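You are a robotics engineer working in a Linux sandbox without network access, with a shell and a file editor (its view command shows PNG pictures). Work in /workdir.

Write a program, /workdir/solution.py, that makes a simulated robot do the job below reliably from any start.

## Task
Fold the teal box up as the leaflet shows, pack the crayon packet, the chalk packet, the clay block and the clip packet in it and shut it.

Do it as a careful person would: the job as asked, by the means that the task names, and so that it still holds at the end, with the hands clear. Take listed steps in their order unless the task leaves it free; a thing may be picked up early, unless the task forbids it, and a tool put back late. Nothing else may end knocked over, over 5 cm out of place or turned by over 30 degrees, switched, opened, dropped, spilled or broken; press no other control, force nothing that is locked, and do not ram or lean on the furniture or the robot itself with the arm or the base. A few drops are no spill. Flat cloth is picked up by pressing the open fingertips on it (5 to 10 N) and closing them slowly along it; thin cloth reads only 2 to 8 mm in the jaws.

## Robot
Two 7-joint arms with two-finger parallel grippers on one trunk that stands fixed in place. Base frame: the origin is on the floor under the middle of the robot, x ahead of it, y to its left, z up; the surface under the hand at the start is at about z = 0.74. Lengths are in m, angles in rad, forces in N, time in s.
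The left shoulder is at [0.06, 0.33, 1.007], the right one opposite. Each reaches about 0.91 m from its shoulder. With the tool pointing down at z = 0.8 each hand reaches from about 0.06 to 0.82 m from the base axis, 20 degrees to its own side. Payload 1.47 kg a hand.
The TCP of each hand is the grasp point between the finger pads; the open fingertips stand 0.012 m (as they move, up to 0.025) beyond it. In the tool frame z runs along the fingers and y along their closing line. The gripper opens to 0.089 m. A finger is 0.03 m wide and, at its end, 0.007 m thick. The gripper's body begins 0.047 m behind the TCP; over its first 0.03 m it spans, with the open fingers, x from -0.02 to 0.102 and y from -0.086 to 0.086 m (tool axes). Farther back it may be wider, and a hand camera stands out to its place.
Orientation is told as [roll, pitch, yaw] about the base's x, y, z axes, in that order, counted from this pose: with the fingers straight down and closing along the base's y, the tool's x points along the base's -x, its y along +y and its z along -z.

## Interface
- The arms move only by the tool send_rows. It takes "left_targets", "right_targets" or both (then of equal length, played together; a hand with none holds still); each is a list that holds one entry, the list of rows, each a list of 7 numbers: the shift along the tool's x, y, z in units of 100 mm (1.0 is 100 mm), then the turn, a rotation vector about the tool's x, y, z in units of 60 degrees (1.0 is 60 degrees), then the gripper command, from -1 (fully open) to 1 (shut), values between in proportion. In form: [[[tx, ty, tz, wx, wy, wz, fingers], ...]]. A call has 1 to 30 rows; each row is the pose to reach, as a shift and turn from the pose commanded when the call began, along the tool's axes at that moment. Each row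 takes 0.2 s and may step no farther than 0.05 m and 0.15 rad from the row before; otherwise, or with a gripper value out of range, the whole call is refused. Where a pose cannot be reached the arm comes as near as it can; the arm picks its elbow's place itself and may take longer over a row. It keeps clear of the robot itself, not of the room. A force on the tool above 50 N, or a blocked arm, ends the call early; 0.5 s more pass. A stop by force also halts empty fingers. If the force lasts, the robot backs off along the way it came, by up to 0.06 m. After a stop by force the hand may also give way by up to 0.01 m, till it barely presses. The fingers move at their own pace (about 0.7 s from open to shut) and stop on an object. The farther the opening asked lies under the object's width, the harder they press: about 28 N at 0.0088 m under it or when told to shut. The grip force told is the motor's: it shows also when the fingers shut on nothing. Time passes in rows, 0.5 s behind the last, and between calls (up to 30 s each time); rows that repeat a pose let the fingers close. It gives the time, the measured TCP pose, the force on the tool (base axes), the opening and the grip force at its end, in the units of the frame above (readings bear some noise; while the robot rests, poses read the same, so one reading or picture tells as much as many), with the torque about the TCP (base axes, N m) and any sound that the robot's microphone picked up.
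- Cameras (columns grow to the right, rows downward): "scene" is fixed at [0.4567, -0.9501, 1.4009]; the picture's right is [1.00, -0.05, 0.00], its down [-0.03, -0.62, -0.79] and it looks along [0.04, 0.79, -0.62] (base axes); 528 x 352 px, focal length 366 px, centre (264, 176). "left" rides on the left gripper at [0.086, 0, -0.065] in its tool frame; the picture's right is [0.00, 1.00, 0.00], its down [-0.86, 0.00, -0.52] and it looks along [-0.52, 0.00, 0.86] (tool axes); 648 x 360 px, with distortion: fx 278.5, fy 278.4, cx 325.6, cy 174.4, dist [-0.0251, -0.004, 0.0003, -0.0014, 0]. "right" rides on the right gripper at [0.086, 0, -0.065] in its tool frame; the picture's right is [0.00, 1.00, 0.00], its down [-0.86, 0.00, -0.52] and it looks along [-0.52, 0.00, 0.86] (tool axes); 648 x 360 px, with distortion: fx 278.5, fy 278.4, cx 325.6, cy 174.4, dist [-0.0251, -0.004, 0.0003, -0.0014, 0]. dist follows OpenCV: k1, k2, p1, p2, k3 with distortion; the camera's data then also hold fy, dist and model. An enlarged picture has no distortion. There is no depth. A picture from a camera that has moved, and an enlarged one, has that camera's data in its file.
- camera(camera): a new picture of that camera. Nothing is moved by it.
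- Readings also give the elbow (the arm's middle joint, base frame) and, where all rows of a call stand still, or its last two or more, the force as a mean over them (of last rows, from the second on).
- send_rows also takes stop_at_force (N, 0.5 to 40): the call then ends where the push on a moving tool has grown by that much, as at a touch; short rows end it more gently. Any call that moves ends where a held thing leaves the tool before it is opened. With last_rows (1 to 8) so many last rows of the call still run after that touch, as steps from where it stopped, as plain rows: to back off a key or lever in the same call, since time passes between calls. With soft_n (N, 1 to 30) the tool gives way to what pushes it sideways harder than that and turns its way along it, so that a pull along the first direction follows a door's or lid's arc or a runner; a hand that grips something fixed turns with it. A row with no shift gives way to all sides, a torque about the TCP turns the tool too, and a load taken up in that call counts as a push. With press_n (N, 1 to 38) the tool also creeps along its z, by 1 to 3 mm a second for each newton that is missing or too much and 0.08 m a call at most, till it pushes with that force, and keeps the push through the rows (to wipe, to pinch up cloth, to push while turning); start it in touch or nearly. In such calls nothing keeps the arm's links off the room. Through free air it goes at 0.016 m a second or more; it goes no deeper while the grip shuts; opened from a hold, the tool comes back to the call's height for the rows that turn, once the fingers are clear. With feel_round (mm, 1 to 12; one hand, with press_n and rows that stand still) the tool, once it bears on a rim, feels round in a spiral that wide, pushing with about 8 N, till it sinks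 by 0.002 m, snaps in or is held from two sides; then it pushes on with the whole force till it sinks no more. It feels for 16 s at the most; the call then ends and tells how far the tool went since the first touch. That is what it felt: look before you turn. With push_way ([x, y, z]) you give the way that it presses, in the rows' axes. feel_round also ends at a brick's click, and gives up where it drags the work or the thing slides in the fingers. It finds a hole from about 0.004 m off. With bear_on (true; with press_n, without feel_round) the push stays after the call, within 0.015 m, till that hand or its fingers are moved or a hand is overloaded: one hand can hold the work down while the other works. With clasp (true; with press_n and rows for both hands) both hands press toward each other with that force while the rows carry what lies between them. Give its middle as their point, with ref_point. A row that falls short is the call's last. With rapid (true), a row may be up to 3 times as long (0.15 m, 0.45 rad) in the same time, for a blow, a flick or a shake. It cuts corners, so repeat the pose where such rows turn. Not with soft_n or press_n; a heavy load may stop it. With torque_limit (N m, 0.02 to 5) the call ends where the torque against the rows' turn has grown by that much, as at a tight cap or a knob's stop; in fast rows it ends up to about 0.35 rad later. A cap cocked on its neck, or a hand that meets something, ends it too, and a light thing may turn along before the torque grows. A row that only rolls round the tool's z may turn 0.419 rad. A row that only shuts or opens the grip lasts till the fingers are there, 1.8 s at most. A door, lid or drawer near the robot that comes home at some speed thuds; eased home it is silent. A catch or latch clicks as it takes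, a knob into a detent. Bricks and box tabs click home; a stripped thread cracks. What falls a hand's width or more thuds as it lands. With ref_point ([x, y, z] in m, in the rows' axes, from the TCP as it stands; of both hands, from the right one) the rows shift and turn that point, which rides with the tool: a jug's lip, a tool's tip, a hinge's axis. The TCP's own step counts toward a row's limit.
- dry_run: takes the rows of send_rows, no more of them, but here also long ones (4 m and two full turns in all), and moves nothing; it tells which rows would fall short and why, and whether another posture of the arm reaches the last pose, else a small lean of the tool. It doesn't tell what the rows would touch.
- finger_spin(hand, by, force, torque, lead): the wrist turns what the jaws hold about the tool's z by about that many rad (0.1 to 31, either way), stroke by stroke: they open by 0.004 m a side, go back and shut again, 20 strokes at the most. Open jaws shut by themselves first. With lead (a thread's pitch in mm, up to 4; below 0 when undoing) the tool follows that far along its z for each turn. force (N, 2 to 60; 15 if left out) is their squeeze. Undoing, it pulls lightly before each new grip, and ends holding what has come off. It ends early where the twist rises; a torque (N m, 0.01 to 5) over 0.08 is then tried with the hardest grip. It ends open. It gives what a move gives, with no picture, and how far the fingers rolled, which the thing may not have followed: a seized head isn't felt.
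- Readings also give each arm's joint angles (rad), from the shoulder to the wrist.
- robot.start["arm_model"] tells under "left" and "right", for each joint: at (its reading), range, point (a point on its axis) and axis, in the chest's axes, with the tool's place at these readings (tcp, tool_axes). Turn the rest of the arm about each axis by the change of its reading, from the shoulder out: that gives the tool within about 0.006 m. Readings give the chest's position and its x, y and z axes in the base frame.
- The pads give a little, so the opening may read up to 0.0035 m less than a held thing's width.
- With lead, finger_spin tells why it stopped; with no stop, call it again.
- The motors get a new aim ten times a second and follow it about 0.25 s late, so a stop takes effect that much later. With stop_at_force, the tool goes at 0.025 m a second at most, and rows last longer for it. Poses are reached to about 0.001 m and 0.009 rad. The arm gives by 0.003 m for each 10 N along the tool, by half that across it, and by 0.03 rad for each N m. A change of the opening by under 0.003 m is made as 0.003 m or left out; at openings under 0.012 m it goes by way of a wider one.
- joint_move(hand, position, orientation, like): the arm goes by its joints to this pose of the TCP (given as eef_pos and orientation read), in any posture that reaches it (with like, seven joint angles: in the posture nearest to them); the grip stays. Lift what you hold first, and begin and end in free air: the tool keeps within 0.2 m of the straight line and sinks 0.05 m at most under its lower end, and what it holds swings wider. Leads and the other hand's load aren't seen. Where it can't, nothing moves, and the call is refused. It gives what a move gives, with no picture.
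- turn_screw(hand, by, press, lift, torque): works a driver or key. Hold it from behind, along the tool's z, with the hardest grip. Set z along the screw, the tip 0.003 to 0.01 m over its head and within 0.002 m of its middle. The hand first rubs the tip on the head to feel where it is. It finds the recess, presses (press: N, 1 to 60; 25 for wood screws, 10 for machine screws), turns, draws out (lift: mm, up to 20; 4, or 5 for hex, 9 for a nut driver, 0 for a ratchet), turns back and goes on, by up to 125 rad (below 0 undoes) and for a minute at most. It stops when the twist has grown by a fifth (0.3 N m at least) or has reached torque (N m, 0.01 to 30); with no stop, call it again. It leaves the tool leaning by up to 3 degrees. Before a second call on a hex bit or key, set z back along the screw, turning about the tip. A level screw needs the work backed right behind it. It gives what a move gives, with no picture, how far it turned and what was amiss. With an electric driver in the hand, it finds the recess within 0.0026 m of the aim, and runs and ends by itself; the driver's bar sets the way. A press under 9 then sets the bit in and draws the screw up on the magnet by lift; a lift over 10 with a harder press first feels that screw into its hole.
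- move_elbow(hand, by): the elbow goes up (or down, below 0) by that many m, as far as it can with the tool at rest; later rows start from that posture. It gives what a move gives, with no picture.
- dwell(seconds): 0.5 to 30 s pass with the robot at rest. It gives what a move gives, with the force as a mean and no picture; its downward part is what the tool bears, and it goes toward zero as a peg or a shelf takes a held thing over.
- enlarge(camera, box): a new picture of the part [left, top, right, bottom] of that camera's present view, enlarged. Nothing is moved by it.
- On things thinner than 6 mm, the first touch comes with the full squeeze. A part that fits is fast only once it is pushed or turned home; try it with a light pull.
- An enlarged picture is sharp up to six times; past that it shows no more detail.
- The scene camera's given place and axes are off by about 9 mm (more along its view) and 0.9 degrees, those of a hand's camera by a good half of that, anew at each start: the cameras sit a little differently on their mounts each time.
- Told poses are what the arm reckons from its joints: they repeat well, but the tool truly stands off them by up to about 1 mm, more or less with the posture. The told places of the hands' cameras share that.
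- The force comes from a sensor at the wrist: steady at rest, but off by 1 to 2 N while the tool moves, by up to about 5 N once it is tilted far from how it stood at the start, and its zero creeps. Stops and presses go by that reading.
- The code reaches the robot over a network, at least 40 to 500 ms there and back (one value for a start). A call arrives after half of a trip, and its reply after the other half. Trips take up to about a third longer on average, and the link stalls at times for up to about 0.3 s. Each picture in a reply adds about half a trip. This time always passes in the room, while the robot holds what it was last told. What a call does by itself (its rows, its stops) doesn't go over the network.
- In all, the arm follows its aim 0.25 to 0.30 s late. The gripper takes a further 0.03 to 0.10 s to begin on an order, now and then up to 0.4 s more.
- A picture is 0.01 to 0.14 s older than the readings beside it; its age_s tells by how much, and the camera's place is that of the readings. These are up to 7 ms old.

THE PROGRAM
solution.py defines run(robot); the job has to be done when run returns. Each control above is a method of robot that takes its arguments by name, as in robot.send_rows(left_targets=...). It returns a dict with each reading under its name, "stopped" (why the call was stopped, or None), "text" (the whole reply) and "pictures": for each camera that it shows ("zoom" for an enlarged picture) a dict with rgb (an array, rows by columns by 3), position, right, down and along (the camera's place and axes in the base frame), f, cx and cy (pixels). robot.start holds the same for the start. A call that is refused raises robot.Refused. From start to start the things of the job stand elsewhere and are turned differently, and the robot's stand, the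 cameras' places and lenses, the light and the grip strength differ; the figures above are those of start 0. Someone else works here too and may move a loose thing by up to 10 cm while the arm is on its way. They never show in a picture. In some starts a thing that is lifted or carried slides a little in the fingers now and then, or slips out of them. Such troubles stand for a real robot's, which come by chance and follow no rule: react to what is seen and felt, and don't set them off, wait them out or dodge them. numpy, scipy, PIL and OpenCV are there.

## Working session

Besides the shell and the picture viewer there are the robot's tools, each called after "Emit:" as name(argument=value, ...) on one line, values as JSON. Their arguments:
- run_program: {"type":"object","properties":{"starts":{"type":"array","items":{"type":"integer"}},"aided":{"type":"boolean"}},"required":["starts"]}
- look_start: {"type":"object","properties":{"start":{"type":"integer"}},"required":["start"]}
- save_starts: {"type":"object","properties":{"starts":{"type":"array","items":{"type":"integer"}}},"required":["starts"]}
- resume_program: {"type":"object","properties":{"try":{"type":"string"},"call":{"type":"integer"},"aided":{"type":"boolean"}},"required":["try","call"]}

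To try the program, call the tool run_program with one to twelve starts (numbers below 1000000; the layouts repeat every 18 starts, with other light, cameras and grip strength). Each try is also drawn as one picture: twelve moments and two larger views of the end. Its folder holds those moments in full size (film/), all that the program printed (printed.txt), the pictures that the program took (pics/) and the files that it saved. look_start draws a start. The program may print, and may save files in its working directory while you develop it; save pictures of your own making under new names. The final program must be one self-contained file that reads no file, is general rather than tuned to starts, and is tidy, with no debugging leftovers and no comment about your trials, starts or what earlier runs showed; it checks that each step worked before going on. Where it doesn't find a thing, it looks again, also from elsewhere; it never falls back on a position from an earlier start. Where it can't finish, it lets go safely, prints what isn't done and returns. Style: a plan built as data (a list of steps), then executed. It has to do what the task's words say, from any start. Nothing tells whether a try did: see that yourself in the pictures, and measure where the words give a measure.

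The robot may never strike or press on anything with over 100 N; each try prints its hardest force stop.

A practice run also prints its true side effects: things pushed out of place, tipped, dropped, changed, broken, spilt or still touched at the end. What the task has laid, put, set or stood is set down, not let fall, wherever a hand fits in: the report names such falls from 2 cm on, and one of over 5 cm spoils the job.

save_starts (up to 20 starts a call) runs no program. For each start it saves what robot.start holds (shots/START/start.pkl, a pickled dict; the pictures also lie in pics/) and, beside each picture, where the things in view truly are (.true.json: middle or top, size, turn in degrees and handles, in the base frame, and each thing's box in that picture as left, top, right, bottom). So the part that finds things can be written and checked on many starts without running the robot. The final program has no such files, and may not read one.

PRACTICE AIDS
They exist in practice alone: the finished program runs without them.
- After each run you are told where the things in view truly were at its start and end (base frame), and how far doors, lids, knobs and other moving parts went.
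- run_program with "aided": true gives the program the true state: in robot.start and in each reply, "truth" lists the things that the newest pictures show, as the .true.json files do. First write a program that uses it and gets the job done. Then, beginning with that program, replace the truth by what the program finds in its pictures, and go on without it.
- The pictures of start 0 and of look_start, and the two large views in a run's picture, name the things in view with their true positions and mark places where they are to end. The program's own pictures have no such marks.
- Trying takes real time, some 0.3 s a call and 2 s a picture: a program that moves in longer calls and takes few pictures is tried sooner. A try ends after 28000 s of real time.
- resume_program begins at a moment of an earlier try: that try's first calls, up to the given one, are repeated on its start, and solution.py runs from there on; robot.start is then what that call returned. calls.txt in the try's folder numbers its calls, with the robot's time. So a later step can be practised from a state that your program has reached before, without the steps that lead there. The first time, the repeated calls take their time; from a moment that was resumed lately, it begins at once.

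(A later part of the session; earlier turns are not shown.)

Emit:
run_program(starts=[36,37,39,41,44,45,46,48], aided=true)

```text
start 36: the program ran to its end; ended at 858 s after 413 calls; force stops 0; side effects: none; picture: runs/066_start36/film.png
truly, at the start (base frame, m): teal box middle [0.462, -0.216, 0.741], turned -157.0 degrees; crayon packet middle [0.578, 0.161, 0.757], turned -88.0 degrees; teal box inside top [0.462, -0.217, 0.743], turned -157.0 degrees; chalk packet middle [0.58, 0.071, 0.759], turned -88.0 degrees; clay block middle [0.708, 0.165, 0.758], turned -88.0 degrees; clip packet middle [0.71, 0.075, 0.758], turned -88.0 degrees; teal box left back ear middle [0.623, -0.27, 0.741], turned to 0.0 degrees (shut 90.0, open 0.0); teal box back wall middle [0.505, -0.32, 0.741], turned to -0.0 degrees (shut 90.0, open 0.0); teal box left side middle [0.58, -0.166, 0.741], turned to 0.0 degrees (shut 90.0, open 0.0); box leaflet middle [0.798, -0.257, 0.873], turned -77.0 degrees; teal box left lid wing middle [0.656, -0.378, 0.741], turned to 0.0 degrees (shut 90.0, open 0.0); teal box lid middle [0.547, -0.42, 0.741], turned to 0.0 degrees (shut 90.0, open 0.0); teal box left front ear middle [0.536, -0.063, 0.741], turned to -0.0 degrees (shut 90.0, open 0.0); teal box front wall middle [0.418, -0.111, 0.741], turned to -0.0 degrees (shut 90.0, open 0.0); teal box right back ear middle [0.387, -0.369, 0.741], turned to 0.0 degrees (shut 90.0, open 0.0); order board middle [0.644, 0.118, 0.744], turned -88.0 degrees
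truly, at the end (base frame, m): teal box middle [0.492, -0.103, 0.741], turned -179.0 degrees; teal box wall top middle [0.491, -0.02, 0.795], turned to 85.5 degrees (shut 90.0, open 0.0); teal box front wall middle [0.491, -0.016, 0.768], turned to 89.5 degrees (shut 90.0, open 0.0); teal box inner wall middle [0.491, -0.023, 0.769], turned to 93.7 degrees (shut 90.0, open 0.0); teal box lid flap middle [0.491, -0.028, 0.767], turned to 85.6 degrees (shut 90.0, open 0.0); teal box lid middle [0.492, -0.11, 0.792], turned to 94.2 degrees (shut 90.0, open 0.0); teal box left lid wing middle [0.589, -0.106, 0.771], turned to 92.1 degrees (shut 90.0, open 0.0); teal box left side middle [0.594, -0.102, 0.768], turned to 89.6 degrees (shut 90.0, open 0.0); order board middle [0.644, 0.118, 0.744], turned -88.0 degrees; teal box right lid wing middle [0.396, -0.109, 0.771], turned to 91.0 degrees (shut 90.0, open 0.0); teal box right side middle [0.391, -0.104, 0.768], turned to 89.6 degrees (shut 90.0, open 0.0); teal box back wall middle [0.493, -0.191, 0.768], turned to 87.7 degrees (shut 90.0, open 0.0); box leaflet middle [0.798, -0.257, 0.873], turned -77.0 degrees
truly, parts that move: teal box left back ear turns from 90 (shut) to 0 (open) degrees: 0 at the start, -19.6 to 149.9 on the way, 89.7 at the end; teal box back wall turns from 90 (shut) to 0 (open) degrees: -0 at the start, -0.7 to 90.5 on the way, 87.7 at the end; teal box left side turns from 90 (shut) to 0 (open) degrees: 0 at the start, 0 to 143.4 on the way, 89.6 at the end; teal box left lid wing turns from 90 (shut) to 0 (open) degrees: 0 at the start, 0 to 157.9 on the way, 92.1 at the end; teal box lid turns from 90 (shut) to 0 (open) degrees: 0 at the start, -1 to 94.2 on the way, 94.2 at the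 end; teal box left front ear turns from 90 (shut) to 0 (open) degrees: -0 at the start, -19.7 to 149.6 on the way, 89.6 at the end; teal box front wall turns from 90 (shut) to 0 (open) degrees: -0 at the start, -0.1 to 90.5 on the way, 89.5 at the end; teal box right back ear turns from 90 (shut) to 0 (open) degrees: 0 at the start, -27.2 to 150.1 on the way, 89.7 at the end
Could not pack the clay block: the packet is not in the fingers
The box is folded, packed and shut.

start 37: the program ran to its end; ended at 895 s after 415 calls; force stops 0; side effects: none; picture: runs/066_start37/film.png
truly, at the start (base frame, m): teal box middle [0.495, -0.277, 0.741], turned -152.0 degrees; crayon packet middle [0.661, 0.21, 0.757], turned -175.0 degrees; teal box inside top [0.495, -0.278, 0.743], turned -152.0 degrees; chalk packet middle [0.572, 0.202, 0.759], turned -175.0 degrees; clay block middle [0.674, 0.081, 0.758], turned -175.0 degrees; clip packet middle [0.584, 0.072, 0.758], turned -175.0 degrees; teal box front wall middle [0.441, -0.177, 0.741], turned to -0.0 degrees (shut 90.0, open 0.0); teal box wall top middle [0.427, -0.15, 0.741], turned to -0.0 degrees (shut 90.0, open 0.0); teal box inner wall middle [0.413, -0.124, 0.741], turned to -0.0 degrees (shut 90.0, open 0.0); teal box right front ear middle [0.329, -0.238, 0.741], turned to -0.0 degrees (shut 90.0, open 0.0); teal box left front ear middle [0.554, -0.117, 0.741], turned to -0.0 degrees (shut 90.0, open 0.0); teal box right side middle [0.382, -0.337, 0.741], turned to 0.0 degrees (shut 90.0, open 0.0); teal box left side middle [0.608, -0.216, 0.741], turned to 0.0 degrees (shut 90.0, open 0.0); order board middle [0.623, 0.141, 0.744], turned -175.0 degrees; teal box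 back wall middle [0.548, -0.376, 0.741], turned to -0.0 degrees (shut 90.0, open 0.0); teal box right back ear middle [0.435, -0.436, 0.741], turned to 0.0 degrees (shut 90.0, open 0.0)
truly, at the end (base frame, m): teal box wall top middle [0.489, -0.025, 0.795], turned to 85.7 degrees (shut 90.0, open 0.0); teal box front wall middle [0.489, -0.022, 0.768], turned to 89.5 degrees (shut 90.0, open 0.0); teal box inner wall middle [0.489, -0.029, 0.769], turned to 93.5 degrees (shut 90.0, open 0.0); teal box lid flap middle [0.489, -0.033, 0.766], turned to 85.2 degrees (shut 90.0, open 0.0); teal box lid middle [0.489, -0.116, 0.791], turned to 94.6 degrees (shut 90.0, open 0.0); teal box left side middle [0.591, -0.108, 0.768], turned to 89.7 degrees (shut 90.0, open 0.0); teal box left lid wing middle [0.585, -0.113, 0.77], turned to 92.5 degrees (shut 90.0, open 0.0); order board middle [0.623, 0.141, 0.744], turned -175.0 degrees; teal box right side middle [0.388, -0.109, 0.768], turned to 89.8 degrees (shut 90.0, open 0.0); teal box back wall middle [0.489, -0.196, 0.768], turned to 87.8 degrees (shut 90.0, open 0.0); box leaflet middle [0.832, -0.285, 0.873], turned -77.0 degrees
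truly, parts that move: teal box front wall turns from 90 (shut) to 0 (open) degrees: -0 at the start, -0.3 to 90.5 on the way, 89.5 at the end; teal box wall top turns from 90 (shut) to 0 (open) degrees: -0 at the start, -0.3 to 97.4 on the way, 85.7 at the end; teal box inner wall turns from 90 (shut) to 0 (open) degrees: -0 at the start, -0.6 to 109.4 on the way, 93.5 at the end; teal box right front ear turns from 90 (shut) to 0 (open) degrees: -0 at the start, -49.5 to 149 on the way, 89.6 at the end; teal box left front ear turns from 90 (shut) to 0 (open) degrees: -0 at the start, -19.6 to 149.3 on the way, 89.6 at the end; teal box right side turns from 90 (shut) to 0 (open) degrees: 0 at the start, 0 to 152.2 on the way, 89.8 at the end; teal box left side turns from 90 (shut) to 0 (open) degrees: 0 at the start, 0 to 143.3 on the way, 89.7 at the end; teal box back wall turns from 90 (shut) to 0 (open) degrees: -0 at the start, -0.7 to 90.5 on the way, 87.8 at the end
Could not fold the front wall up: the left hand was stopped: out of reach
The box is folded, packed and shut.

start 39: the program ran to its end; ended at 762 s after 383 calls; force stops 0; side effects: none; picture: runs/066_start39/film.png
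truly, at the start (base frame, m): teal box middle [0.457, -0.299, 0.741], turned 148.0 degrees; crayon packet middle [0.696, 0.048, 0.757], turned 79.0 degrees; teal box inside top [0.456, -0.301, 0.743], turned 148.0 degrees; chalk packet middle [0.713, 0.137, 0.759], turned 79.0 degrees; clay block middle [0.569, 0.073, 0.758], turned 79.0 degrees; clip packet middle [0.586, 0.162, 0.758], turned 79.0 degrees; teal box right side middle [0.349, -0.231, 0.741], turned to 0.0 degrees (shut 90.0, open 0.0); teal box right back ear middle [0.289, -0.326, 0.741], turned to 0.0 degrees (shut 90.0, open 0.0); teal box right front ear middle [0.409, -0.136, 0.741], turned to 0.0 degrees (shut 90.0, open 0.0); teal box back wall middle [0.397, -0.395, 0.741], turned to -0.0 degrees (shut 90.0, open 0.0); teal box front wall middle [0.518, -0.203, 0.741], turned to -0.0 degrees (shut 90.0, open 0.0); teal box wall top middle [0.533, -0.178, 0.741], turned to -0.0 degrees (shut 90.0, open 0.0); teal box inner wall middle [0.549, -0.153, 0.741], turned to -0.0 degrees (shut 90.0, open 0.0); teal box left side middle [0.566, -0.367, 0.741], turned to -0.0 degrees (shut 90.0, open 0.0); teal box right lid wing middle [0.238, -0.427, 0.741], turned to 0.0 degrees (shut 90.0, open 0.0); teal box lid middle [0.34, -0.487, 0.741], turned to -0.0 degrees (shut 90.0, open 0.0)
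truly, at the end (base frame, m): teal box wall top middle [0.488, -0.018, 0.795], turned to 85.9 degrees (shut 90.0, open 0.0); teal box front wall middle [0.488, -0.014, 0.768], turned to 89.5 degrees (shut 90.0, open 0.0); teal box inner wall middle [0.488, -0.021, 0.769], turned to 93.3 degrees (shut 90.0, open 0.0); teal box lid flap middle [0.488, -0.026, 0.766], turned to 85.2 degrees (shut 90.0, open 0.0); teal box lid middle [0.49, -0.108, 0.791], turned to 94.6 degrees (shut 90.0, open 0.0); teal box left side middle [0.592, -0.099, 0.768], turned to 89.7 degrees (shut 90.0, open 0.0); teal box left lid wing middle [0.586, -0.103, 0.77], turned to 93.0 degrees (shut 90.0, open 0.0); order board middle [0.641, 0.105, 0.744], turned 79.0 degrees; teal box right side middle [0.389, -0.104, 0.768], turned to 90.0 degrees (shut 90.0, open 0.0); teal box back wall middle [0.492, -0.189, 0.768], turned to 87.8 degrees (shut 90.0, open 0.0); box leaflet middle [0.832, -0.333, 0.873], turned -93.0 degrees
truly, parts that move: teal box right side turns from 90 (shut) to 0 (open) degrees: 0 at the start, 0 to 153.1 on the way, 90 at the end; teal box right back ear turns from 90 (shut) to 0 (open) degrees: 0 at the start, -52.8 to 150.6 on the way, 89.5 at the end; teal box right front ear turns from 90 (shut) to 0 (open) degrees: 0 at the start, -52.9 to 149 on the way, 89.6 at the end; teal box back wall turns from 90 (shut) to 0 (open) degrees: -0 at the start, -0.6 to 90.5 on the way, 87.8 at the end; teal box front wall turns from 90 (shut) to 0 (open) degrees: -0 at the start, -0.1 to 90.5 on the way, 89.5 at the end; teal box wall top turns from 90 (shut) to 0 (open) degrees: -0 at the start, -0.3 to 97.8 on the way, 85.9 at the end; teal box inner wall turns from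 90 (shut) to 0 (open) degrees: -0 at the start, -2.2 to 109.3 on the way, 93.3 at the end; teal box left side turns from 90 (shut) to 0 (open) degrees: -0 at the start, -0 to 145.5 on the way, 89.7 at the end
The box is folded, packed and shut.

start 41: the program ran to its end; ended at 944 s after 412 calls; force stops 0; side effects: none; picture: runs/066_start41/film.png
truly, at the start (base frame, m): teal box middle [0.49, -0.139, 0.741], turned -152.0 degrees; crayon packet middle [0.552, 0.147, 0.757], turned -12.0 degrees; teal box inside top [0.491, -0.141, 0.743], turned -152.0 degrees; chalk packet middle [0.64, 0.128, 0.759], turned -12.0 degrees; clay block middle [0.578, 0.274, 0.758], turned -12.0 degrees; clip packet middle [0.666, 0.255, 0.758], turned -12.0 degrees; teal box right front ear middle [0.324, -0.101, 0.741], turned to -0.0 degrees (shut 90.0, open 0.0); teal box front wall middle [0.437, -0.039, 0.741], turned to -0.0 degrees (shut 90.0, open 0.0); teal box wall top middle [0.422, -0.013, 0.741], turned to -0.0 degrees (shut 90.0, open 0.0); teal box right side middle [0.377, -0.2, 0.741], turned to 0.0 degrees (shut 90.0, open 0.0); teal box inner wall middle [0.408, 0.013, 0.741], turned to -0.0 degrees (shut 90.0, open 0.0); order board middle [0.609, 0.201, 0.744], turned -12.0 degrees; teal box left front ear middle [0.55, 0.021, 0.741], turned to -0.0 degrees (shut 90.0, open 0.0); teal box right back ear middle [0.431, -0.299, 0.741], turned to 0.0 degrees (shut 90.0, open 0.0); teal box back wall middle [0.544, -0.239, 0.741], turned to -0.0 degrees (shut 90.0, open 0.0); teal box left side middle [0.603, -0.078, 0.741], turned to 0.0 degrees (shut 90.0, open 0.0)
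truly, at the end (base frame, m): teal box wall top middle [0.491, -0.026, 0.795], turned to 85.9 degrees (shut 90.0, open 0.0); teal box front wall middle [0.491, -0.023, 0.768], turned to 89.5 degrees (shut 90.0, open 0.0); teal box inner wall middle [0.491, -0.03, 0.769], turned to 93.3 degrees (shut 90.0, open 0.0); teal box lid flap middle [0.491, -0.034, 0.767], turned to 85.6 degrees (shut 90.0, open 0.0); teal box lid middle [0.492, -0.116, 0.792], turned to 94.2 degrees (shut 90.0, open 0.0); teal box left lid wing middle [0.588, -0.113, 0.771], turned to 93.0 degrees (shut 90.0, open 0.0); teal box left side middle [0.594, -0.108, 0.768], turned to 89.6 degrees (shut 90.0, open 0.0); order board middle [0.609, 0.201, 0.744], turned -12.0 degrees; teal box right side middle [0.39, -0.11, 0.768], turned to 89.7 degrees (shut 90.0, open 0.0); teal box back wall middle [0.493, -0.197, 0.768], turned to 87.7 degrees (shut 90.0, open 0.0); box leaflet middle [0.829, -0.214, 0.873], turned -74.0 degrees
truly, parts that move: teal box right front ear turns from 90 (shut) to 0 (open) degrees: -0 at the start, -38.3 to 149.4 on the way, 89.6 at the end; teal box front wall turns from 90 (shut) to 0 (open) degrees: -0 at the start, -0.1 to 90.5 on the way, 89.5 at the end; teal box wall top turns from 90 (shut) to 0 (open) degrees: -0 at the start, -0.3 to 97.5 on the way, 85.9 at the end; teal box right side turns from 90 (shut) to 0 (open) degrees: 0 at the start, 0 to 149.3 on the way, 89.7 at the end; teal box inner wall turns from 90 (shut) to 0 (open) degrees: -0 at the start, -2.2 to 109.2 on the way, 93.3 at the end; teal box left front ear turns from 90 (shut) to 0 (open) degrees: -0 at the start, -22.2 to 149.4 on the way, 89.6 at the end; teal box right back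 ear turns from 90 (shut) to 0 (open) degrees: 0 at the start, -38.2 to 150 on the way, 89.5 at the end; teal box back wall turns from 90 (shut) to 0 (open) degrees: -0 at the start, -0.2 to 90.5 on the way, 87.7 at the end
Could not pack the crayon packet: the packet is not in the fingers
The box is folded, packed and shut.

start 44: the program ran to its end; ended at 1139 s after 551 calls; force stops 1, the hardest at 50 N; side effects: none; picture: runs/066_start44/film.png
truly, at the start (base frame, m): teal box middle [0.392, -0.173, 0.741], turned -172.0 degrees; crayon packet middle [0.466, 0.224, 0.757], turned 129.0 degrees; teal box inside top [0.392, -0.174, 0.743], turned -172.0 degrees; chalk packet middle [0.41, 0.295, 0.759], turned 129.0 degrees; clay block middle [0.364, 0.143, 0.758], turned 129.0 degrees; clip packet middle [0.308, 0.213, 0.758], turned 129.0 degrees; order board middle [0.387, 0.219, 0.744], turned 129.0 degrees; teal box left side middle [0.519, -0.155, 0.741], turned to 0.0 degrees (shut 90.0, open 0.0); teal box front wall middle [0.376, -0.06, 0.741], turned to -0.0 degrees (shut 90.0, open 0.0); teal box back wall middle [0.408, -0.285, 0.741], turned to -0.0 degrees (shut 90.0, open 0.0); teal box left front ear middle [0.503, -0.043, 0.741], turned to -0.0 degrees (shut 90.0, open 0.0); teal box wall top middle [0.372, -0.031, 0.741], turned to -0.0 degrees (shut 90.0, open 0.0); teal box left back ear middle [0.534, -0.266, 0.741], turned to 0.0 degrees (shut 90.0, open 0.0); box leaflet middle [0.671, -0.289, 0.873], turned -89.0 degrees; teal box inner wall middle [0.368, -0.002, 0.741], turned to -0.0 degrees (shut 90.0, open 0.0); teal box right side middle [0.265, -0.19, 0.741], turned to 0.0 degrees (shut 90.0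, open 0.0)
truly, at the end (base frame, m): teal box wall top middle [0.366, -0.08, 0.795], turned to 86.9 degrees (shut 90.0, open 0.0); teal box front wall middle [0.365, -0.077, 0.768], turned to 89.5 degrees (shut 90.0, open 0.0); teal box inner wall middle [0.367, -0.084, 0.769], turned to 92.3 degrees (shut 90.0, open 0.0); teal box lid flap middle [0.367, -0.088, 0.766], turned to 85.6 degrees (shut 90.0, open 0.0); teal box lid middle [0.384, -0.168, 0.791], turned to 94.2 degrees (shut 90.0, open 0.0); teal box left side middle [0.482, -0.141, 0.768], turned to 89.6 degrees (shut 90.0, open 0.0); teal box left lid wing middle [0.477, -0.147, 0.77], turned to 94.8 degrees (shut 90.0, open 0.0); teal box right side middle [0.283, -0.182, 0.768], turned to 89.7 degrees (shut 90.0, open 0.0); teal box back wall middle [0.401, -0.247, 0.768], turned to 88.1 degrees (shut 90.0, open 0.0); order board middle [0.387, 0.219, 0.744], turned 129.0 degrees; box leaflet middle [0.671, -0.289, 0.873], turned -89.0 degrees; practice cloth middle [0.56, -0.738, 0.755], its own corners [[0.473, -0.671, 0.76], [0.453, -0.805, 0.742], [0.638, -0.794, 0.752], [0.658, -0.691, 0.741]], 31% lying open
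truly, parts that move: teal box left side turns from 90 (shut) to 0 (open) degrees: 0 at the start, 0 to 146.8 on the way, 89.6 at the end; teal box front wall turns from 90 (shut) to 0 (open) degrees: -0 at the start, -0.1 to 90.5 on the way, 89.5 at the end; teal box back wall turns from 90 (shut) to 0 (open) degrees: -0 at the start, -0.7 to 90.5 on the way, 88.1 at the end; teal box left front ear turns from 90 (shut) to 0 (open) degrees: -0 at the start, -27.9 to 148.6 on the way, 89.6 at the end; teal box wall top turns from 90 (shut) to 0 (open) degrees: -0 at the start, -0.3 to 97.7 on the way, 86.9 at the end; teal box left back ear turns from 90 (shut) to 0 (open) degrees: 0 at the start, -27.9 to 150.1 on the way, 89.5 at the end; teal box inner wall turns from 90 (shut) to 0 (open) degrees: -0 at the start, -2 to 109.5 on the way, 92.3 at the end; teal box right side turns from 90 (shut) to 0 (open) degrees: 0 at the start, 0 to 147.8 on the way, 89.7 at the end
Could not fold the right side up: the edge slipped off the finger
Could not fold the right side up: the edge slipped off the finger
Could not fold the right side up: the edge slipped off the finger
Could not fold the right side up: the edge slipped off the finger
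Could not fold the right side up: the right side stands at only 3 degrees
The box is folded, packed and shut.

start 45: the program ran to its end; ended at 982 s after 441 calls; force stops 0; side effects: none; picture: runs/066_start45/film.png
truly, at the start (base frame, m): teal box middle [0.515, -0.069, 0.741], turned 179.0 degrees; crayon packet middle [0.727, 0.292, 0.757], turned 118.0 degrees; teal box inside top [0.515, -0.071, 0.743], turned 179.0 degrees; chalk packet middle [0.686, 0.371, 0.759], turned 118.0 degrees; clay block middle [0.612, 0.231, 0.758], turned 118.0 degrees; clip packet middle [0.57, 0.311, 0.758], turned 118.0 degrees; teal box back wall middle [0.512, -0.182, 0.741], turned to -0.0 degrees (shut 90.0, open 0.0); teal box right side middle [0.387, -0.066, 0.741], turned to 0.0 degrees (shut 90.0, open 0.0); order board middle [0.649, 0.301, 0.744], turned 118.0 degrees; teal box right back ear middle [0.384, -0.178, 0.741], turned to 0.0 degrees (shut 90.0, open 0.0); teal box front wall middle [0.518, 0.044, 0.741], turned to -0.0 degrees (shut 90.0, open 0.0); teal box left side middle [0.643, -0.072, 0.741], turned to 0.0 degrees (shut 90.0, open 0.0); teal box left back ear middle [0.64, -0.185, 0.741], turned to 0.0 degrees (shut 90.0, open 0.0); teal box wall top middle [0.519, 0.074, 0.741], turned to -0.0 degrees (shut 90.0, open 0.0); teal box right front ear middle [0.39, 0.047, 0.741], turned to -0.0 degrees (shut 90.0, open 0.0); teal box lid middle [0.509, -0.29, 0.741], turned to 0.0 degrees (shut 90.0, open 0.0)
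truly, at the end (base frame, m): teal box wall top middle [0.494, -0.022, 0.795], turned to 86.2 degrees (shut 90.0, open 0.0); teal box front wall middle [0.494, -0.019, 0.768], turned to 89.5 degrees (shut 90.0, open 0.0); teal box inner wall middle [0.494, -0.026, 0.769], turned to 93.0 degrees (shut 90.0, open 0.0); teal box lid flap middle [0.494, -0.03, 0.766], turned to 86.0 degrees (shut 90.0, open 0.0); teal box lid middle [0.495, -0.112, 0.791], turned to 93.9 degrees (shut 90.0, open 0.0); teal box left lid wing middle [0.59, -0.109, 0.771], turned to 93.6 degrees (shut 90.0, open 0.0); teal box left side middle [0.596, -0.105, 0.768], turned to 89.6 degrees (shut 90.0, open 0.0); teal box right lid wing middle [0.397, -0.11, 0.771], turned to 89.4 degrees (shut 90.0, open 0.0); teal box right side middle [0.393, -0.106, 0.768], turned to 89.9 degrees (shut 90.0, open 0.0); teal box back wall middle [0.495, -0.193, 0.768], turned to 88.3 degrees (shut 90.0, open 0.0); order board middle [0.649, 0.301, 0.744], turned 118.0 degrees; box leaflet middle [0.867, -0.204, 0.873], turned -98.0 degrees
truly, parts that move: teal box back wall turns from 90 (shut) to 0 (open) degrees: -0 at the start, -0.9 to 90.5 on the way, 88.3 at the end; teal box right side turns from 90 (shut) to 0 (open) degrees: 0 at the start, 0 to 159.4 on the way, 89.9 at the end; teal box right back ear turns from 90 (shut) to 0 (open) degrees: 0 at the start, -73.4 to 150.3 on the way, 89.5 at the end; teal box front wall turns from 90 (shut) to 0 (open) degrees: -0 at the start, -0.1 to 90.5 on the way, 89.5 at the end; teal box left side turns from 90 (shut) to 0 (open) degrees: 0 at the start, 0 to 146.7 on the way, 89.6 at the end; teal box left back ear turns from 90 (shut) to 0 (open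) degrees: 0 at the start, -27.9 to 149.8 on the way, 89.5 at the end; teal box wall top turns from 90 (shut) to 0 (open) degrees: -0 at the start, -0.3 to 97.8 on the way, 86.2 at the end; teal box right front ear turns from 90 (shut) to 0 (open) degrees: -0 at the start, -73.5 to 150.1 on the way, 89.6 at the end
Could not fold the right side up: the right side stands at only 78 degrees
Could not fold the left side up: the left side stands at only 13 degrees
The box is folded, packed and shut.

start 46: the program ran to its end; ended at 747 s after 365 calls; force stops 0; side effects: none; picture: runs/066_start46/film.png
truly, at the start (base frame, m): teal box middle [0.45, -0.154, 0.741], turned -161.0 degrees; crayon packet middle [0.69, 0.14, 0.757], turned 66.0 degrees; teal box inside top [0.45, -0.155, 0.743], turned -161.0 degrees; chalk packet middle [0.726, 0.223, 0.759], turned 66.0 degrees; clay block middle [0.57, 0.192, 0.758], turned 66.0 degrees; clip packet middle [0.607, 0.275, 0.758], turned 66.0 degrees; teal box front wall middle [0.413, -0.046, 0.741], turned to -0.0 degrees (shut 90.0, open 0.0); teal box wall top middle [0.404, -0.018, 0.741], turned to -0.0 degrees (shut 90.0, open 0.0); teal box right front ear middle [0.292, -0.088, 0.741], turned to -0.0 degrees (shut 90.0, open 0.0); teal box inner wall middle [0.394, 0.01, 0.741], turned to -0.0 degrees (shut 90.0, open 0.0); teal box right side middle [0.328, -0.195, 0.741], turned to 0.0 degrees (shut 90.0, open 0.0); order board middle [0.648, 0.207, 0.744], turned 66.0 degrees; teal box left front ear middle [0.535, -0.006, 0.741], turned to -0.0 degrees (shut 90.0, open 0.0); teal box left side middle [0.571, -0.113, 0.741], turned to 0.0 degrees (shut 90.0, open 0.0);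 teal box back wall middle [0.486, -0.261, 0.741], turned to -0.0 degrees (shut 90.0, open 0.0); teal box right back ear middle [0.364, -0.301, 0.741], turned to 0.0 degrees (shut 90.0, open 0.0)
truly, at the end (base frame, m): teal box middle [0.483, -0.108, 0.741], turned -173.0 degrees; teal box wall top middle [0.473, -0.025, 0.795], turned to 86.2 degrees (shut 90.0, open 0.0); teal box front wall middle [0.473, -0.021, 0.768], turned to 89.5 degrees (shut 90.0, open 0.0); teal box inner wall middle [0.474, -0.029, 0.769], turned to 93.0 degrees (shut 90.0, open 0.0); teal box lid flap middle [0.474, -0.033, 0.767], turned to 85.6 degrees (shut 90.0, open 0.0); teal box lid middle [0.484, -0.115, 0.792], turned to 94.2 degrees (shut 90.0, open 0.0); teal box left lid wing middle [0.579, -0.101, 0.771], turned to 92.5 degrees (shut 90.0, open 0.0); teal box left side middle [0.584, -0.096, 0.768], turned to 89.6 degrees (shut 90.0, open 0.0); teal box right side middle [0.382, -0.119, 0.768], turned to 89.6 degrees (shut 90.0, open 0.0); order board middle [0.648, 0.207, 0.744], turned 66.0 degrees; teal box back wall middle [0.493, -0.195, 0.768], turned to 87.7 degrees (shut 90.0, open 0.0); box leaflet middle [0.823, -0.235, 0.873], turned -73.0 degrees
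truly, parts that move: teal box front wall turns from 90 (shut) to 0 (open) degrees: -0 at the start, -0.2 to 90.5 on the way, 89.5 at the end; teal box wall top turns from 90 (shut) to 0 (open) degrees: -0 at the start, -0.3 to 97.7 on the way, 86.2 at the end; teal box right front ear turns from 90 (shut) to 0 (open) degrees: -0 at the start, -26.1 to 148.6 on the way, 89.6 at the end; teal box inner wall turns from 90 (shut) to 0 (open) degrees: -0 at the start, -1.8 to 109.1 on the way, 93 at the end; teal box right side turns from 90 (shut) to 0 (open) degrees: 0 at the start, 0 to 145.7 on the way, 89.6 at the end; teal box left front ear turns from 90 (shut) to 0 (open) degrees: -0 at the start, -24.3 to 149 on the way, 89.6 at the end; teal box left side turns from 90 (shut) to 0 (open) degrees: 0 at the start, 0 to 145.1 on the way, 89.6 at the end; teal box back wall turns from 90 (shut) to 0 (open) degrees: -0 at the start, -0.5 to 90.5 on the way, 87.7 at the end
The box is folded, packed and shut.

start 48: the program ran to its end; ended at 799 s after 387 calls; force stops 0; side effects: none; picture: runs/066_start48/film.png
truly, at the start (base frame, m): teal box middle [0.533, -0.158, 0.741], turned 177.0 degrees; crayon packet middle [0.473, 0.253, 0.757], turned -117.0 degrees; teal box inside top [0.533, -0.16, 0.743], turned 177.0 degrees; chalk packet middle [0.433, 0.172, 0.759], turned -117.0 degrees; clay block middle [0.589, 0.194, 0.758], turned -117.0 degrees; clip packet middle [0.549, 0.114, 0.758], turned -117.0 degrees; teal box right side middle [0.405, -0.151, 0.741], turned to 0.0 degrees (shut 90.0, open 0.0); teal box right back ear middle [0.399, -0.264, 0.741], turned to 0.0 degrees (shut 90.0, open 0.0); teal box right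 front ear middle [0.411, -0.039, 0.741], turned to -0.0 degrees (shut 90.0, open 0.0); teal box back wall middle [0.527, -0.271, 0.741], turned to -0.0 degrees (shut 90.0, open 0.0); teal box front wall middle [0.539, -0.045, 0.741], turned to -0.0 degrees (shut 90.0, open 0.0); teal box wall top middle [0.541, -0.015, 0.741], turned to -0.0 degrees (shut 90.0, open 0.0); order board middle [0.511, 0.183, 0.744], turned -117.0 degrees; teal box inner wall middle [0.542, 0.014, 0.741], turned to -0.0 degrees (shut 90.0, open 0.0); teal box right lid wing middle [0.404, -0.376, 0.741], turned to 0.0 degrees (shut 90.0, open 0.0); teal box left side middle [0.661, -0.165, 0.741], turned to 0.0 degrees (shut 90.0, open 0.0)
truly, at the end (base frame, m): teal box middle [0.491, -0.106, 0.741], turned -179.0 degrees; teal box wall top middle [0.489, -0.022, 0.795], turned to 86.1 degrees (shut 90.0, open 0.0); teal box front wall middle [0.489, -0.019, 0.768], turned to 89.5 degrees (shut 90.0, open 0.0); teal box inner wall middle [0.489, -0.026, 0.769], turned to 93.1 degrees (shut 90.0, open 0.0); teal box lid flap middle [0.489, -0.03, 0.766], turned to 85.3 degrees (shut 90.0, open 0.0); teal box lid middle [0.491, -0.113, 0.791], turned to 94.5 degrees (shut 90.0, open 0.0); teal box left side middle [0.592, -0.104, 0.768], turned to 89.7 degrees (shut 90.0, open 0.0); teal box left lid wing middle [0.587, -0.108, 0.77], turned to 92.6 degrees (shut 90.0, open 0.0); order board middle [0.511, 0.183, 0.744], turned -117.0 degrees; teal box right lid wing middle [0.394, -0.112, 0.77], turned to 90.7 degrees (shut 90.0, open 0.0); teal box right side middle [0.389, -0.107, 0.768], turned to 89.7 degrees (shut 90.0, open 0.0); teal box back wall middle [0.492, -0.193,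 0.768], turned to 87.8 degrees (shut 90.0, open 0.0); box leaflet middle [0.842, -0.149, 0.873], turned -97.0 degrees
truly, parts that move: teal box right side turns from 90 (shut) to 0 (open) degrees: 0 at the start, 0 to 150.8 on the way, 89.7 at the end; teal box right back ear turns from 90 (shut) to 0 (open) degrees: 0 at the start, -44.4 to 150.2 on the way, 89.5 at the end; teal box right front ear turns from 90 (shut) to 0 (open) degrees: -0 at the start, -44.4 to 149.7 on the way, 89.6 at the end; teal box back wall turns from 90 (shut) to 0 (open) degrees: -0 at the start, -0.3 to 90.5 on the way, 87.8 at the end; teal box front wall turns from 90 (shut) to 0 (open) degrees: -0 at the start, -0.3 to 90.5 on the way, 89.5 at the end; teal box wall top turns from 90 (shut) to 0 (open) degrees: -0 at the start, -0.3 to 97.8 on the way, 86.1 at the end; teal box inner wall turns from 90 (shut) to 0 (open) degrees: -0 at the start, -4.2 to 108.7 on the way, 93.1 at the end; teal box right lid wing turns from 90 (shut) to 0 (open) degrees: 0 at the start, 0 to 155.1 on the way, 90.7 at the end
The box is folded, packed and shut.
```

```bash
cd /workdir; for s in 44 45; do echo == $s; awk '/STEP 2 /{f=1} /STEP 4 /{exit} f' runs/066_start$s/log.txt | grep -vE "held thing|release:|hold:|let_go|drag:|slide:|_play" | cut -c1-130; done
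```

```text
== 44
  83 STEP 2 fold the right side up #42
  88  LOOK #12 367.5 -161.2 4.8 | -1.5 0.8 -0.2 | e0.38 n190 m0 
  95  LOOK #13 367.7 -161.4 4.7 | -1.3 0.6 -0.3 | e0.39 n167 m0 
 101    prise:1011 r -139.7 49.8 2.5 w44.8 F -5 -4 13 off3  
 103    prise:1014 r -138.5 50.1 2.0 w47.7 F -19 2 11 off7  
 107    prise:1016 r -74.5 49.9 37.0 w43.5 F 0 0 -0   
 107 FAILED 2 Failed('the edge slipped off the finger')
 124  LOOK #15 367.7 -160.8 4.9 | -1.3 0.2 -0.1 | e0.32 n242 m0 
 132  LOOK #16 367.6 -160.6 4.8 | -1.4 0.4 -0.2 | e0.39 n195 m0 
 132 STEP 2 fold the right side up #66
 139  LOOK #17 367.6 -160.6 4.8 | -1.4 0.4 -0.2 | e0.40 n189 m0 
 147  LOOK #18 367.9 -160.7 4.8 | -1.1 0.3 -0.2 | e0.40 n169 m0 
 153    prise:1011 r -140.9 50.6 2.1 w44.5 F -3 -3 11 off4  
 155    prise:1014 r -138.7 50.8 1.9 w47.7 F -18 4 10 off8  
 159    prise:1016 r -79.8 50.3 36.7 w44.0 F 1 0 0   
 159 FAILED 2 Failed('the edge slipped off the finger')
 175  LOOK #20 367.6 -160.5 4.9 | -1.4 0.5 -0.1 | e0.33 n246 m0 
 183  UNWIND left -98 -1 136 125 23 42 28
 186    unwind:702 l 243.3 356.6 328.6 w88.8 F -0 -0 0   
 190  UNWOUND left 16 11 -5 85 1 85 11 580 220 1080
 192  LOOK #21 367.7 -160.4 4.8 | -1.3 0.6 -0.2 | e0.38 n194 m0 
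 192 STEP 2 fold the right side up #93
 198  LOOK #22 367.7 -160.3 4.8 | -1.3 0.7 -0.2 | e0.38 n189 m0 
 205  LOOK #23 367.8 -160.5 4.8 | -1.2 0.5 -0.2 | e0.39 n167 m0 
 212    prise:1011 r -139.8 49.8 2.3 w45.1 F -4 -5 13 off3  
 214    prise:1014 r -138.7 50.1 1.9 w47.7 F -20 1 13 off8  
 218    prise:1016 r -85.9 49.8 37.7 w43.5 F 0 0 0   
 218 FAILED 2 Failed('the edge slipped off the finger')
 235  LOOK #25 367.6 -159.8 5.0 | -0.4 0.2 -0.0 | e0.32 n243 m0 
 243  LOOK #26 367.7 -159.6 4.9 | -0.3 0.4 -0.1 | e0.38 n191 m0 
 243 STEP 2 fold the right side up #117
 249  LOOK #27 367.6 -159.7 4.9 | -0.4 0.3 -0.1 | e0.38 n186 m0 
 256  LOOK #28 367.9 -160.2 4.8 | -1.1 0.8 -0.2 | e0.38 n168 m0 
 263    prise:1011 r -140.6 50.6 2.5 w44.8 F -3 -4 11 off4  
 264    prise:1014 r -131.8 50.0 2.9 w44.0 F -0 -0 2   
 267     >> stopped in row 11 (left hand): the force on the tool passed its limit at 50 N (the readings are from after the stop); 
 268    _after_stop:653 l 56.0 37.1 8.9 w31.7 F -1 1 30 off19  
 270    prise:1016 r -74.3 50.7 37.6 w43.5 F 0 0 0   
 270 FAILED 2 Failed('the edge slipped off the finger')
 286  LOOK #30 371.4 -160.6 5.3 | -0.6 0.4 0.3 | e0.32 n248 m0 rs1/1
 294  UNWIND left -100 -1 139 125 23 42 29
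 297    unwind:702 l 242.4 356.3 328.3 w88.3 F -0 0 1   
 301  UNWOUND left 16 11 -5 85 1 84 11 580 220 1081
 303  LOOK #31 371.4 -160.0 5.2 | -0.6 1.0 0.2 | e0.39 n195 m0 
 322  LOOK #32 377.3 -159.5 0.9 | -0.7 1.5 -0.1 | e0.39 n190 m0 
 322 STEP 2 fold the right side up #157
 328  LOOK #33 377.1 -159.8 0.9 | -0.9 1.2 -0.1 | e0.40 n188 m0 
 336  LOOK #34 377.9 -160.1 0.8 | -1.1 0.9 -0.2 | e0.40 n164 m0 
 342    prise:1011 r -139.5 50.1 2.1 w45.1 F -3 -4 13   
 343    prise:1014 r -131.0 50.6 2.9 w44.8 F -3 -0 5   
 348    prise:1016 r -100.4 50.0 37.4 w44.5 F -0 0 0   rs3
 349    prise:1020 r -128.5 50.1 27.5 w44.5 F 0 -0 0   
 350    crease:1060 r -144.0 49.7 6.9 w30.1 F 1 0 0   
 354    crease:1066 r -50.5 -19.6 17.8 w30.1 F 0 0 -0   
 365    crease:1068 r -101.6 24.4 85.7 w30.1 F -0 0 -0   
 371  LOOK #35 385.8 -160.5 1.3 | -1.2 0.5 0.3 | e0.42 n164 m0 rs3/3 rfe0/0 rbe-1/0
 371 FAILED 2 Failed('the right side stands at only 3 degrees')
 387  LOOK #37 385.3 -160.6 1.5 | -0.7 0.4 0.5 | e0.33 n254 m0 rbe2/0
 396  LOOK #38 385.3 -160.1 1.4 | -0.7 0.9 0.4 | e0.40 n192 m0 rbe-1/0
 415  LOOK #39 376.8 -159.9 0.5 | -1.2 1.1 0.5 | e0.42 n191 m0 
 415 STEP 2 fold the right side up #199
 420  LOOK #40 376.7 -160.1 0.5 | -1.3 0.9 0.5 | e0.41 n188 m0 
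 428  LOOK #41 376.9 -160.4 0.5 | -1.1 0.6 0.5 | e0.41 n165 m0 
 434    prise:1011 r -141.1 50.1 1.7 w45.1 F -5 -6 16 off3  
 435    prise:1014 r -133.3 51.2 2.5 w44.8 F -6 -1 10 off3  
 440    prise:1016 r -115.4 48.0 33.6 w44.8 F -8 -1 1   rs40
 441    prise:1020 r -139.2 50.1 25.7 w43.5 F 0 0 0 off5  rs15
 442    crease:1060 r -143.6 49.7 7.6 w30.4 F 1 0 0   
 446    crease:1066 r -52.4 -19.4 21.9 w32.3 F -11 -3 18 off4  rs144 rbe-20 rfe-20
 458    crease:1068 r -102.1 23.4 86.4 w30.1 F -0 0 -0   rs87 rbe-15 rfe-15
 461  LOOK #42 385.9 -165.7 4.4 | -1.1 1.3 0.4 | e0.40 n193 m0 
 461 STEP 3 fold the left side up #219
 468  LOOK #43 384.5 -164.5 4.6 | -0.5 1.5 -0.4 | e0.40 n206 m0 
 474  LOOK #44 384.5 -164.8 4.6 | -1.5 1.2 -0.4 | e0.40 n188 m0 
 480    prise:1011 r 139.4 51.0 2.1 w44.5 F 0 -1 5 off3  
 482    prise:1014 r 132.2 50.0 2.7 w45.1 F 4 -0 1   
 486    prise:1016 r 114.2 49.6 40.8 w45.6 F 8 -1 3   ls46
 487    prise:1020 r 136.4 50.4 27.1 w44.5 F -0 0 1 off7  ls19
 488    crease:1060 r 143.4 49.4 7.2 w30.1 F -1 0 2   ls16
 492    crease:1066 r 58.7 -18.9 24.6 w31.7 F 7 -1 13 off13  ls142 lfe-14 lbe-14
 504    crease:1068 r 100.9 23.6 86.1 w30.1 F -1 -0 0   ls87
 508  LOOK #45 381.3 -168.3 2.7 | -0.7 1.7 -0.3 | e0.40 n189 m0 lbe-13/-13
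== 45
  56 STEP 2 fold the right side up #25
  61  LOOK #10 514.3 -70.5 -1.7 | -0.7 -1.5 -0.7 | e0.35 n186 m0 
  68  LOOK #11 514.6 -70.8 -1.8 | -0.4 -1.8 0.2 | e0.37 n161 m0 
  76    prise:1011 r -138.1 49.0 2.7 w44.8 F -2 -2 8 off3  
  77    prise:1014 r -131.7 48.7 2.8 w44.4 F -2 1 1   
  81    prise:1016 r -110.7 49.1 37.2 w46.0 F -10 -1 3   rs41
  84    prise:1020 r -134.5 50.3 27.0 w44.0 F -0 -0 0 off4  rs16
  85    crease:1060 r -143.3 49.1 8.1 w30.0 F -0 0 -0   
  89    crease:1066 r -49.2 -18.5 22.5 w30.4 F -3 1 8 off5  rs131
 100    crease:1068 r -100.4 23.4 86.3 w30.0 F 0 0 -0   rs78
 104  BADLOOK #12 527.7 -85.1 3.9 | -10.3 -5.1 -3.1 | e1.32 n65 m7336 rs103/78 rfe-18/0 rbe-12/0
 104  LOOK #12 537.3 -81.1 7.2 | -0.7 -1.1 0.2 | e0.46 n151 m358 rs78/78 rfe-16/0 rbe-4/0
 104 FAILED 2 Failed('the right side stands at only 78 degrees')
 123  LOOK #14 535.5 -80.2 7.4 | -0.5 -0.2 -0.6 | e0.29 n285 m454 rfe-16/0 rbe-1/0
 132  LOOK #15 535.8 -81.0 7.4 | -0.2 -1.0 -0.6 | e0.40 n183 m850 rfe-16/0
 132 STEP 2 fold the right side up #57
 137  LOOK #16 535.8 -80.8 7.4 | -0.2 -0.8 -0.6 | e0.41 n175 m851 rfe-16/0
 145  LOOK #17 536.0 -80.7 7.4 | -0.0 -0.7 -0.6 | e0.43 n146 m790 rfe-16/0
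 153    crease:1066 r -51.8 -19.6 24.0 w32.4 F -13 -3 25 off11  rs150 rbe-34 rfe-34
 166    crease:1068 r -101.6 24.4 86.1 w30.0 F -0 0 -0   rs95 rbe-41 rfe-41
 169  LOOK #18 536.7 -80.7 7.6 | -0.3 -0.7 -0.4 | e0.37 n182 m0 rs95/95 rfe-16/-41 rbe-41/-41
 169 STEP 3 fold the left side up #72
 177  LOOK #19 536.3 -80.6 7.7 | -0.7 -0.6 -0.3 | e0.35 n205 m0 rfe-16/-41
 184  LOOK #20 536.4 -80.7 7.7 | -0.6 -0.7 -0.3 | e0.38 n179 m0 rfe-16/-41
 191    prise:1011 r 139.9 50.5 2.1 w44.4 F -0 1 3 off3  
 192    prise:1014 r 132.0 49.8 2.9 w44.8 F 3 1 1   
 196    prise:1016 r 109.6 50.1 38.1 w44.0 F -0 0 0   ls13
 198    prise:1020 r 138.0 50.0 27.9 w44.0 F 0 -0 0   
 199     >> right hand out of reach, approached as far as the arm can: row 1 (row 1: the arm is stretched; short by 0.004 m and 0.
 200     >> right hand out of reach, approached as far as the arm can: row 1 (row 1: the arm is stretched; short by 0.013 m and 0.
 200    crease:1060 r 139.5 49.7 18.8 w30.0 F -0 1 0   
 202     >> right hand out of reach, approached as far as the arm can: row 1 (row 1: the arm is stretched; short by 0.01 m and 0.0
 203     >> right hand out of reach, approached as far as the arm can: row 1 (row 1: the arm is stretched; short by 0.004 m and 0.
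 207    crease:1066 r 48.8 -20.1 14.8 w30.0 F -0 0 0   
 219    crease:1068 r 100.2 23.8 84.9 w30.0 F -0 0 -0   
 223  LOOK #21 535.3 -81.0 7.3 | -0.7 -0.0 -0.7 | e0.41 n180 m0 rfe-16/-41 ls13/12 lfe-0/0 lbe-2/0
 223 FAILED 3 Failed('the left side stands at only 13 degrees')
 240  LOOK #23 534.9 -81.0 7.3 | -1.1 -1.0 -0.7 | e0.37 n257 m0 rfe-16/-41 ls11/12 lfe1/0 lbe2/0
 248  UNWIND left -125 -24 140 100 39 59 6
 250    unwind:702 l 82.1 287.8 328.2 w88.8 F -0 -0 -0   
 254  UNWOUND left 17 11 -6 85 1 84 11 580 220 1080
 256  LOOK #24 535.6 -81.0 7.3 | -0.4 -1.0 -0.7 | e0.38 n216 m0 rfe-16/-41 lbe0/0
 256 STEP 3 fold the left side up #112
 262  LOOK #25 535.6 -81.0 7.3 | -0.4 -1.0 -0.7 | e0.39 n204 m0 rfe-16/-41
 270  LOOK #26 535.5 -81.2 7.3 | -0.5 -1.2 0.3 | e0.41 n178 m0 rfe-16/-41
 277    prise:1011 r 138.4 49.9 2.8 w44.4 F -2 0 5 off3  ls11
 278    prise:1014 r 130.3 49.7 3.9 w44.8 F 3 0 0   
 282    prise:1016 r 106.2 49.6 39.3 w45.2 F 5 0 1   ls60
 284    prise:1020 r 131.2 50.2 27.6 w44.0 F -0 0 0 off3  ls27
 285     >> right hand out of reach, approached as far as the arm can: row 2 (row 2: the arm is stretched; short by 0.013 m and 0.
 285    crease:1060 r 137.1 50.1 17.0 w30.0 F -0 0 0   
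 286     >> right hand out of reach, approached as far as the arm can: row 1 (row 1: the arm is stretched; short by 0.009 m and 0.
 290    crease:1066 r 57.5 -18.2 26.5 w31.2 F 6 1 12 off14  
 302    crease:1068 r 100.0 24.2 85.7 w30.0 F -0 0 0   ls86
 307  LOOK #27 533.2 -84.3 6.0 | -0.8 -1.3 -0.0 | e0.39 n195 m0 rfe-16/-41 lbe-12/-12
```

```bash
cd /workdir && awk '/STEP 8 /{f=1} /STEP 9 /{exit} f' runs/066_start37/log.txt | grep -vE "held thing|release:|hold:|let_go|drag:|slide:" | cut -c1-150 | uniq | head -40; grep REACH runs/066_start37/joints.txt | uniq | head -5;  grep " 2 " runs/066_start44/joints.txt | grep " r " | head -8 
```

```text
 352 STEP 8 fold the front wall up #152
 356    _play:641 l 85.6 177.7 80.9 w10.0 F 2 1 -1   
 362  LOOK #28 473.1 -234.6 2.7 | 0.1 0.4 -0.3 | e0.33 n206 m0 
 369  LOOK #29 473.2 -234.5 2.7 | 0.2 0.5 -0.3 | e0.33 n187 m0 
 373    prise:1011 l 0.3 185.1 2.9 w36.5 F -2 4 8 off4  
 375    prise:1014 l -0.1 178.9 3.2 w36.5 F -0 4 3   
 380    prise:1016 l -0.9 144.7 54.5 w35.6 F 1 0 -0   wt10
 382    prise:1020 l -0.2 186.3 29.0 w35.6 F 1 0 0   
 387    raise_front:1127 l 2.3 133.9 45.5 w36.5 F 1 4 1 off3  fw13 wt40 iw14
 390    raise_front:1128 l 1.1 143.6 32.9 w3.2 F 3 -4 -0 off4  fw10 wt44 iw20
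 394    raise_front:1131 l 0.7 88.7 81.2 w2.7 F -2 4 -5   fw82 wt9 iw-1
 397     >> left hand out of reach, approached as far as the arm can: row 9 (row 9: the arm would meet the other arm; short by 0.005 m and 0.035 rad)
 398     >> left hand out of reach, approached as far as the arm can: row 1 (row 1: the arm would meet the other arm; short by 0.01 m and 0.052 rad)
 399     >> left hand out of reach, approached as far as the arm can: row 1 (row 1: the arm would meet the other arm; short by 0.01 m and 0.052 rad)
 400     >> left hand out of reach, approached as far as the arm can: row 1 (row 1: the arm would meet the other arm; short by 0.01 m and 0.052 rad)
 401     >> left hand out of reach, approached as far as the arm can: row 1 (row 1: the arm would meet the other arm; short by 0.01 m and 0.052 rad)
 402     >> left hand out of reach, approached as far as the arm can: row 1 (row 1: the arm would meet the other arm; short by 0.01 m and 0.052 rad)
 402    _play:641 l 1.1 117.9 55.6 w2.7 F -3 -1 3  STOP fw36 wt52 iw29
 402    _play:641 l 1.1 117.9 55.6 w2.7 F -3 -1 3  STOP 
 402    raise_front:1132 l 1.1 117.9 55.6 w2.7 F -3 -1 3  STOP 
 402 FAILED 8 Failed('the left hand was stopped: out of reach')
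 409    _play:641 r -0.2 -41.8 79.4 w29.7 F -0 -1 0   
 419  LOOK #31 471.7 -234.5 2.6 | -1.3 1.5 0.6 | e0.36 n265 m0 fw37/35 wt28/25 iw6/12
 428  LOOK #32 471.6 -234.3 2.5 | -1.4 1.7 0.5 | e0.48 n157 m0 iw6/12
 428 STEP 8 fold the front wall up #188
 431  LOOK #33 474.0 -238.6 2.4 | 1.0 -2.6 0.4 | e0.66 n190 m0 fw33/35 iw9/12
 440  LOOK #34 474.5 -237.8 2.4 | 1.5 -1.8 0.4 | e0.64 n169 m0 
 402 8 move_both:594 l 43 68 32 40 -41 103 66 | tcp 469 -128 817 | elb 251 113 1077 | cam 3 REACH
 402 8 perform:1456 l 43 68 32 40 -41 103 66 | tcp 469 -128 817 | elb 251 113 1077 | cam 3 REACH
  48 1 settle:691 r 23 2 -45 140 2 39 58 | tcp 436 -488 831 | elb 117 -347 1299 | cam -82 
  85 2 settle:691 r 25 -28 -24 151 -13 56 96 | tcp 382 -330 910 | elb -15 -389 1289 | cam -86 
  97 2 bypass:1049 r 20 -74 -13 180 -13 74 105 | tcp 219 -304 870 | elb -187 -433 1138 | cam -86 
  99 2 prise:1009 r 39 -18 18 173 1 20 141 | tcp 223 -123 778 | elb 18 -343 1301 | cam -85 
 124 2 overview:795 r 43 -38 -19 138 -31 52 39 | tcp 459 -229 1090 | elb -30 -438 1269 | cam -0 
 130 2 settle:691 r 23 -27 -22 151 -12 55 95 | tcp 381 -329 910 | elb -17 -383 1290 | cam -85 
 135 2 settle:691 r 23 -27 -22 151 -12 55 95 | tcp 381 -330 910 | elb -17 -383 1290 | cam -85 
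 150 2 bypass:1049 r 19 -74 -11 180 -11 74 104 | tcp 218 -303 870 | elb -191 -425 1136 | cam -85 
```

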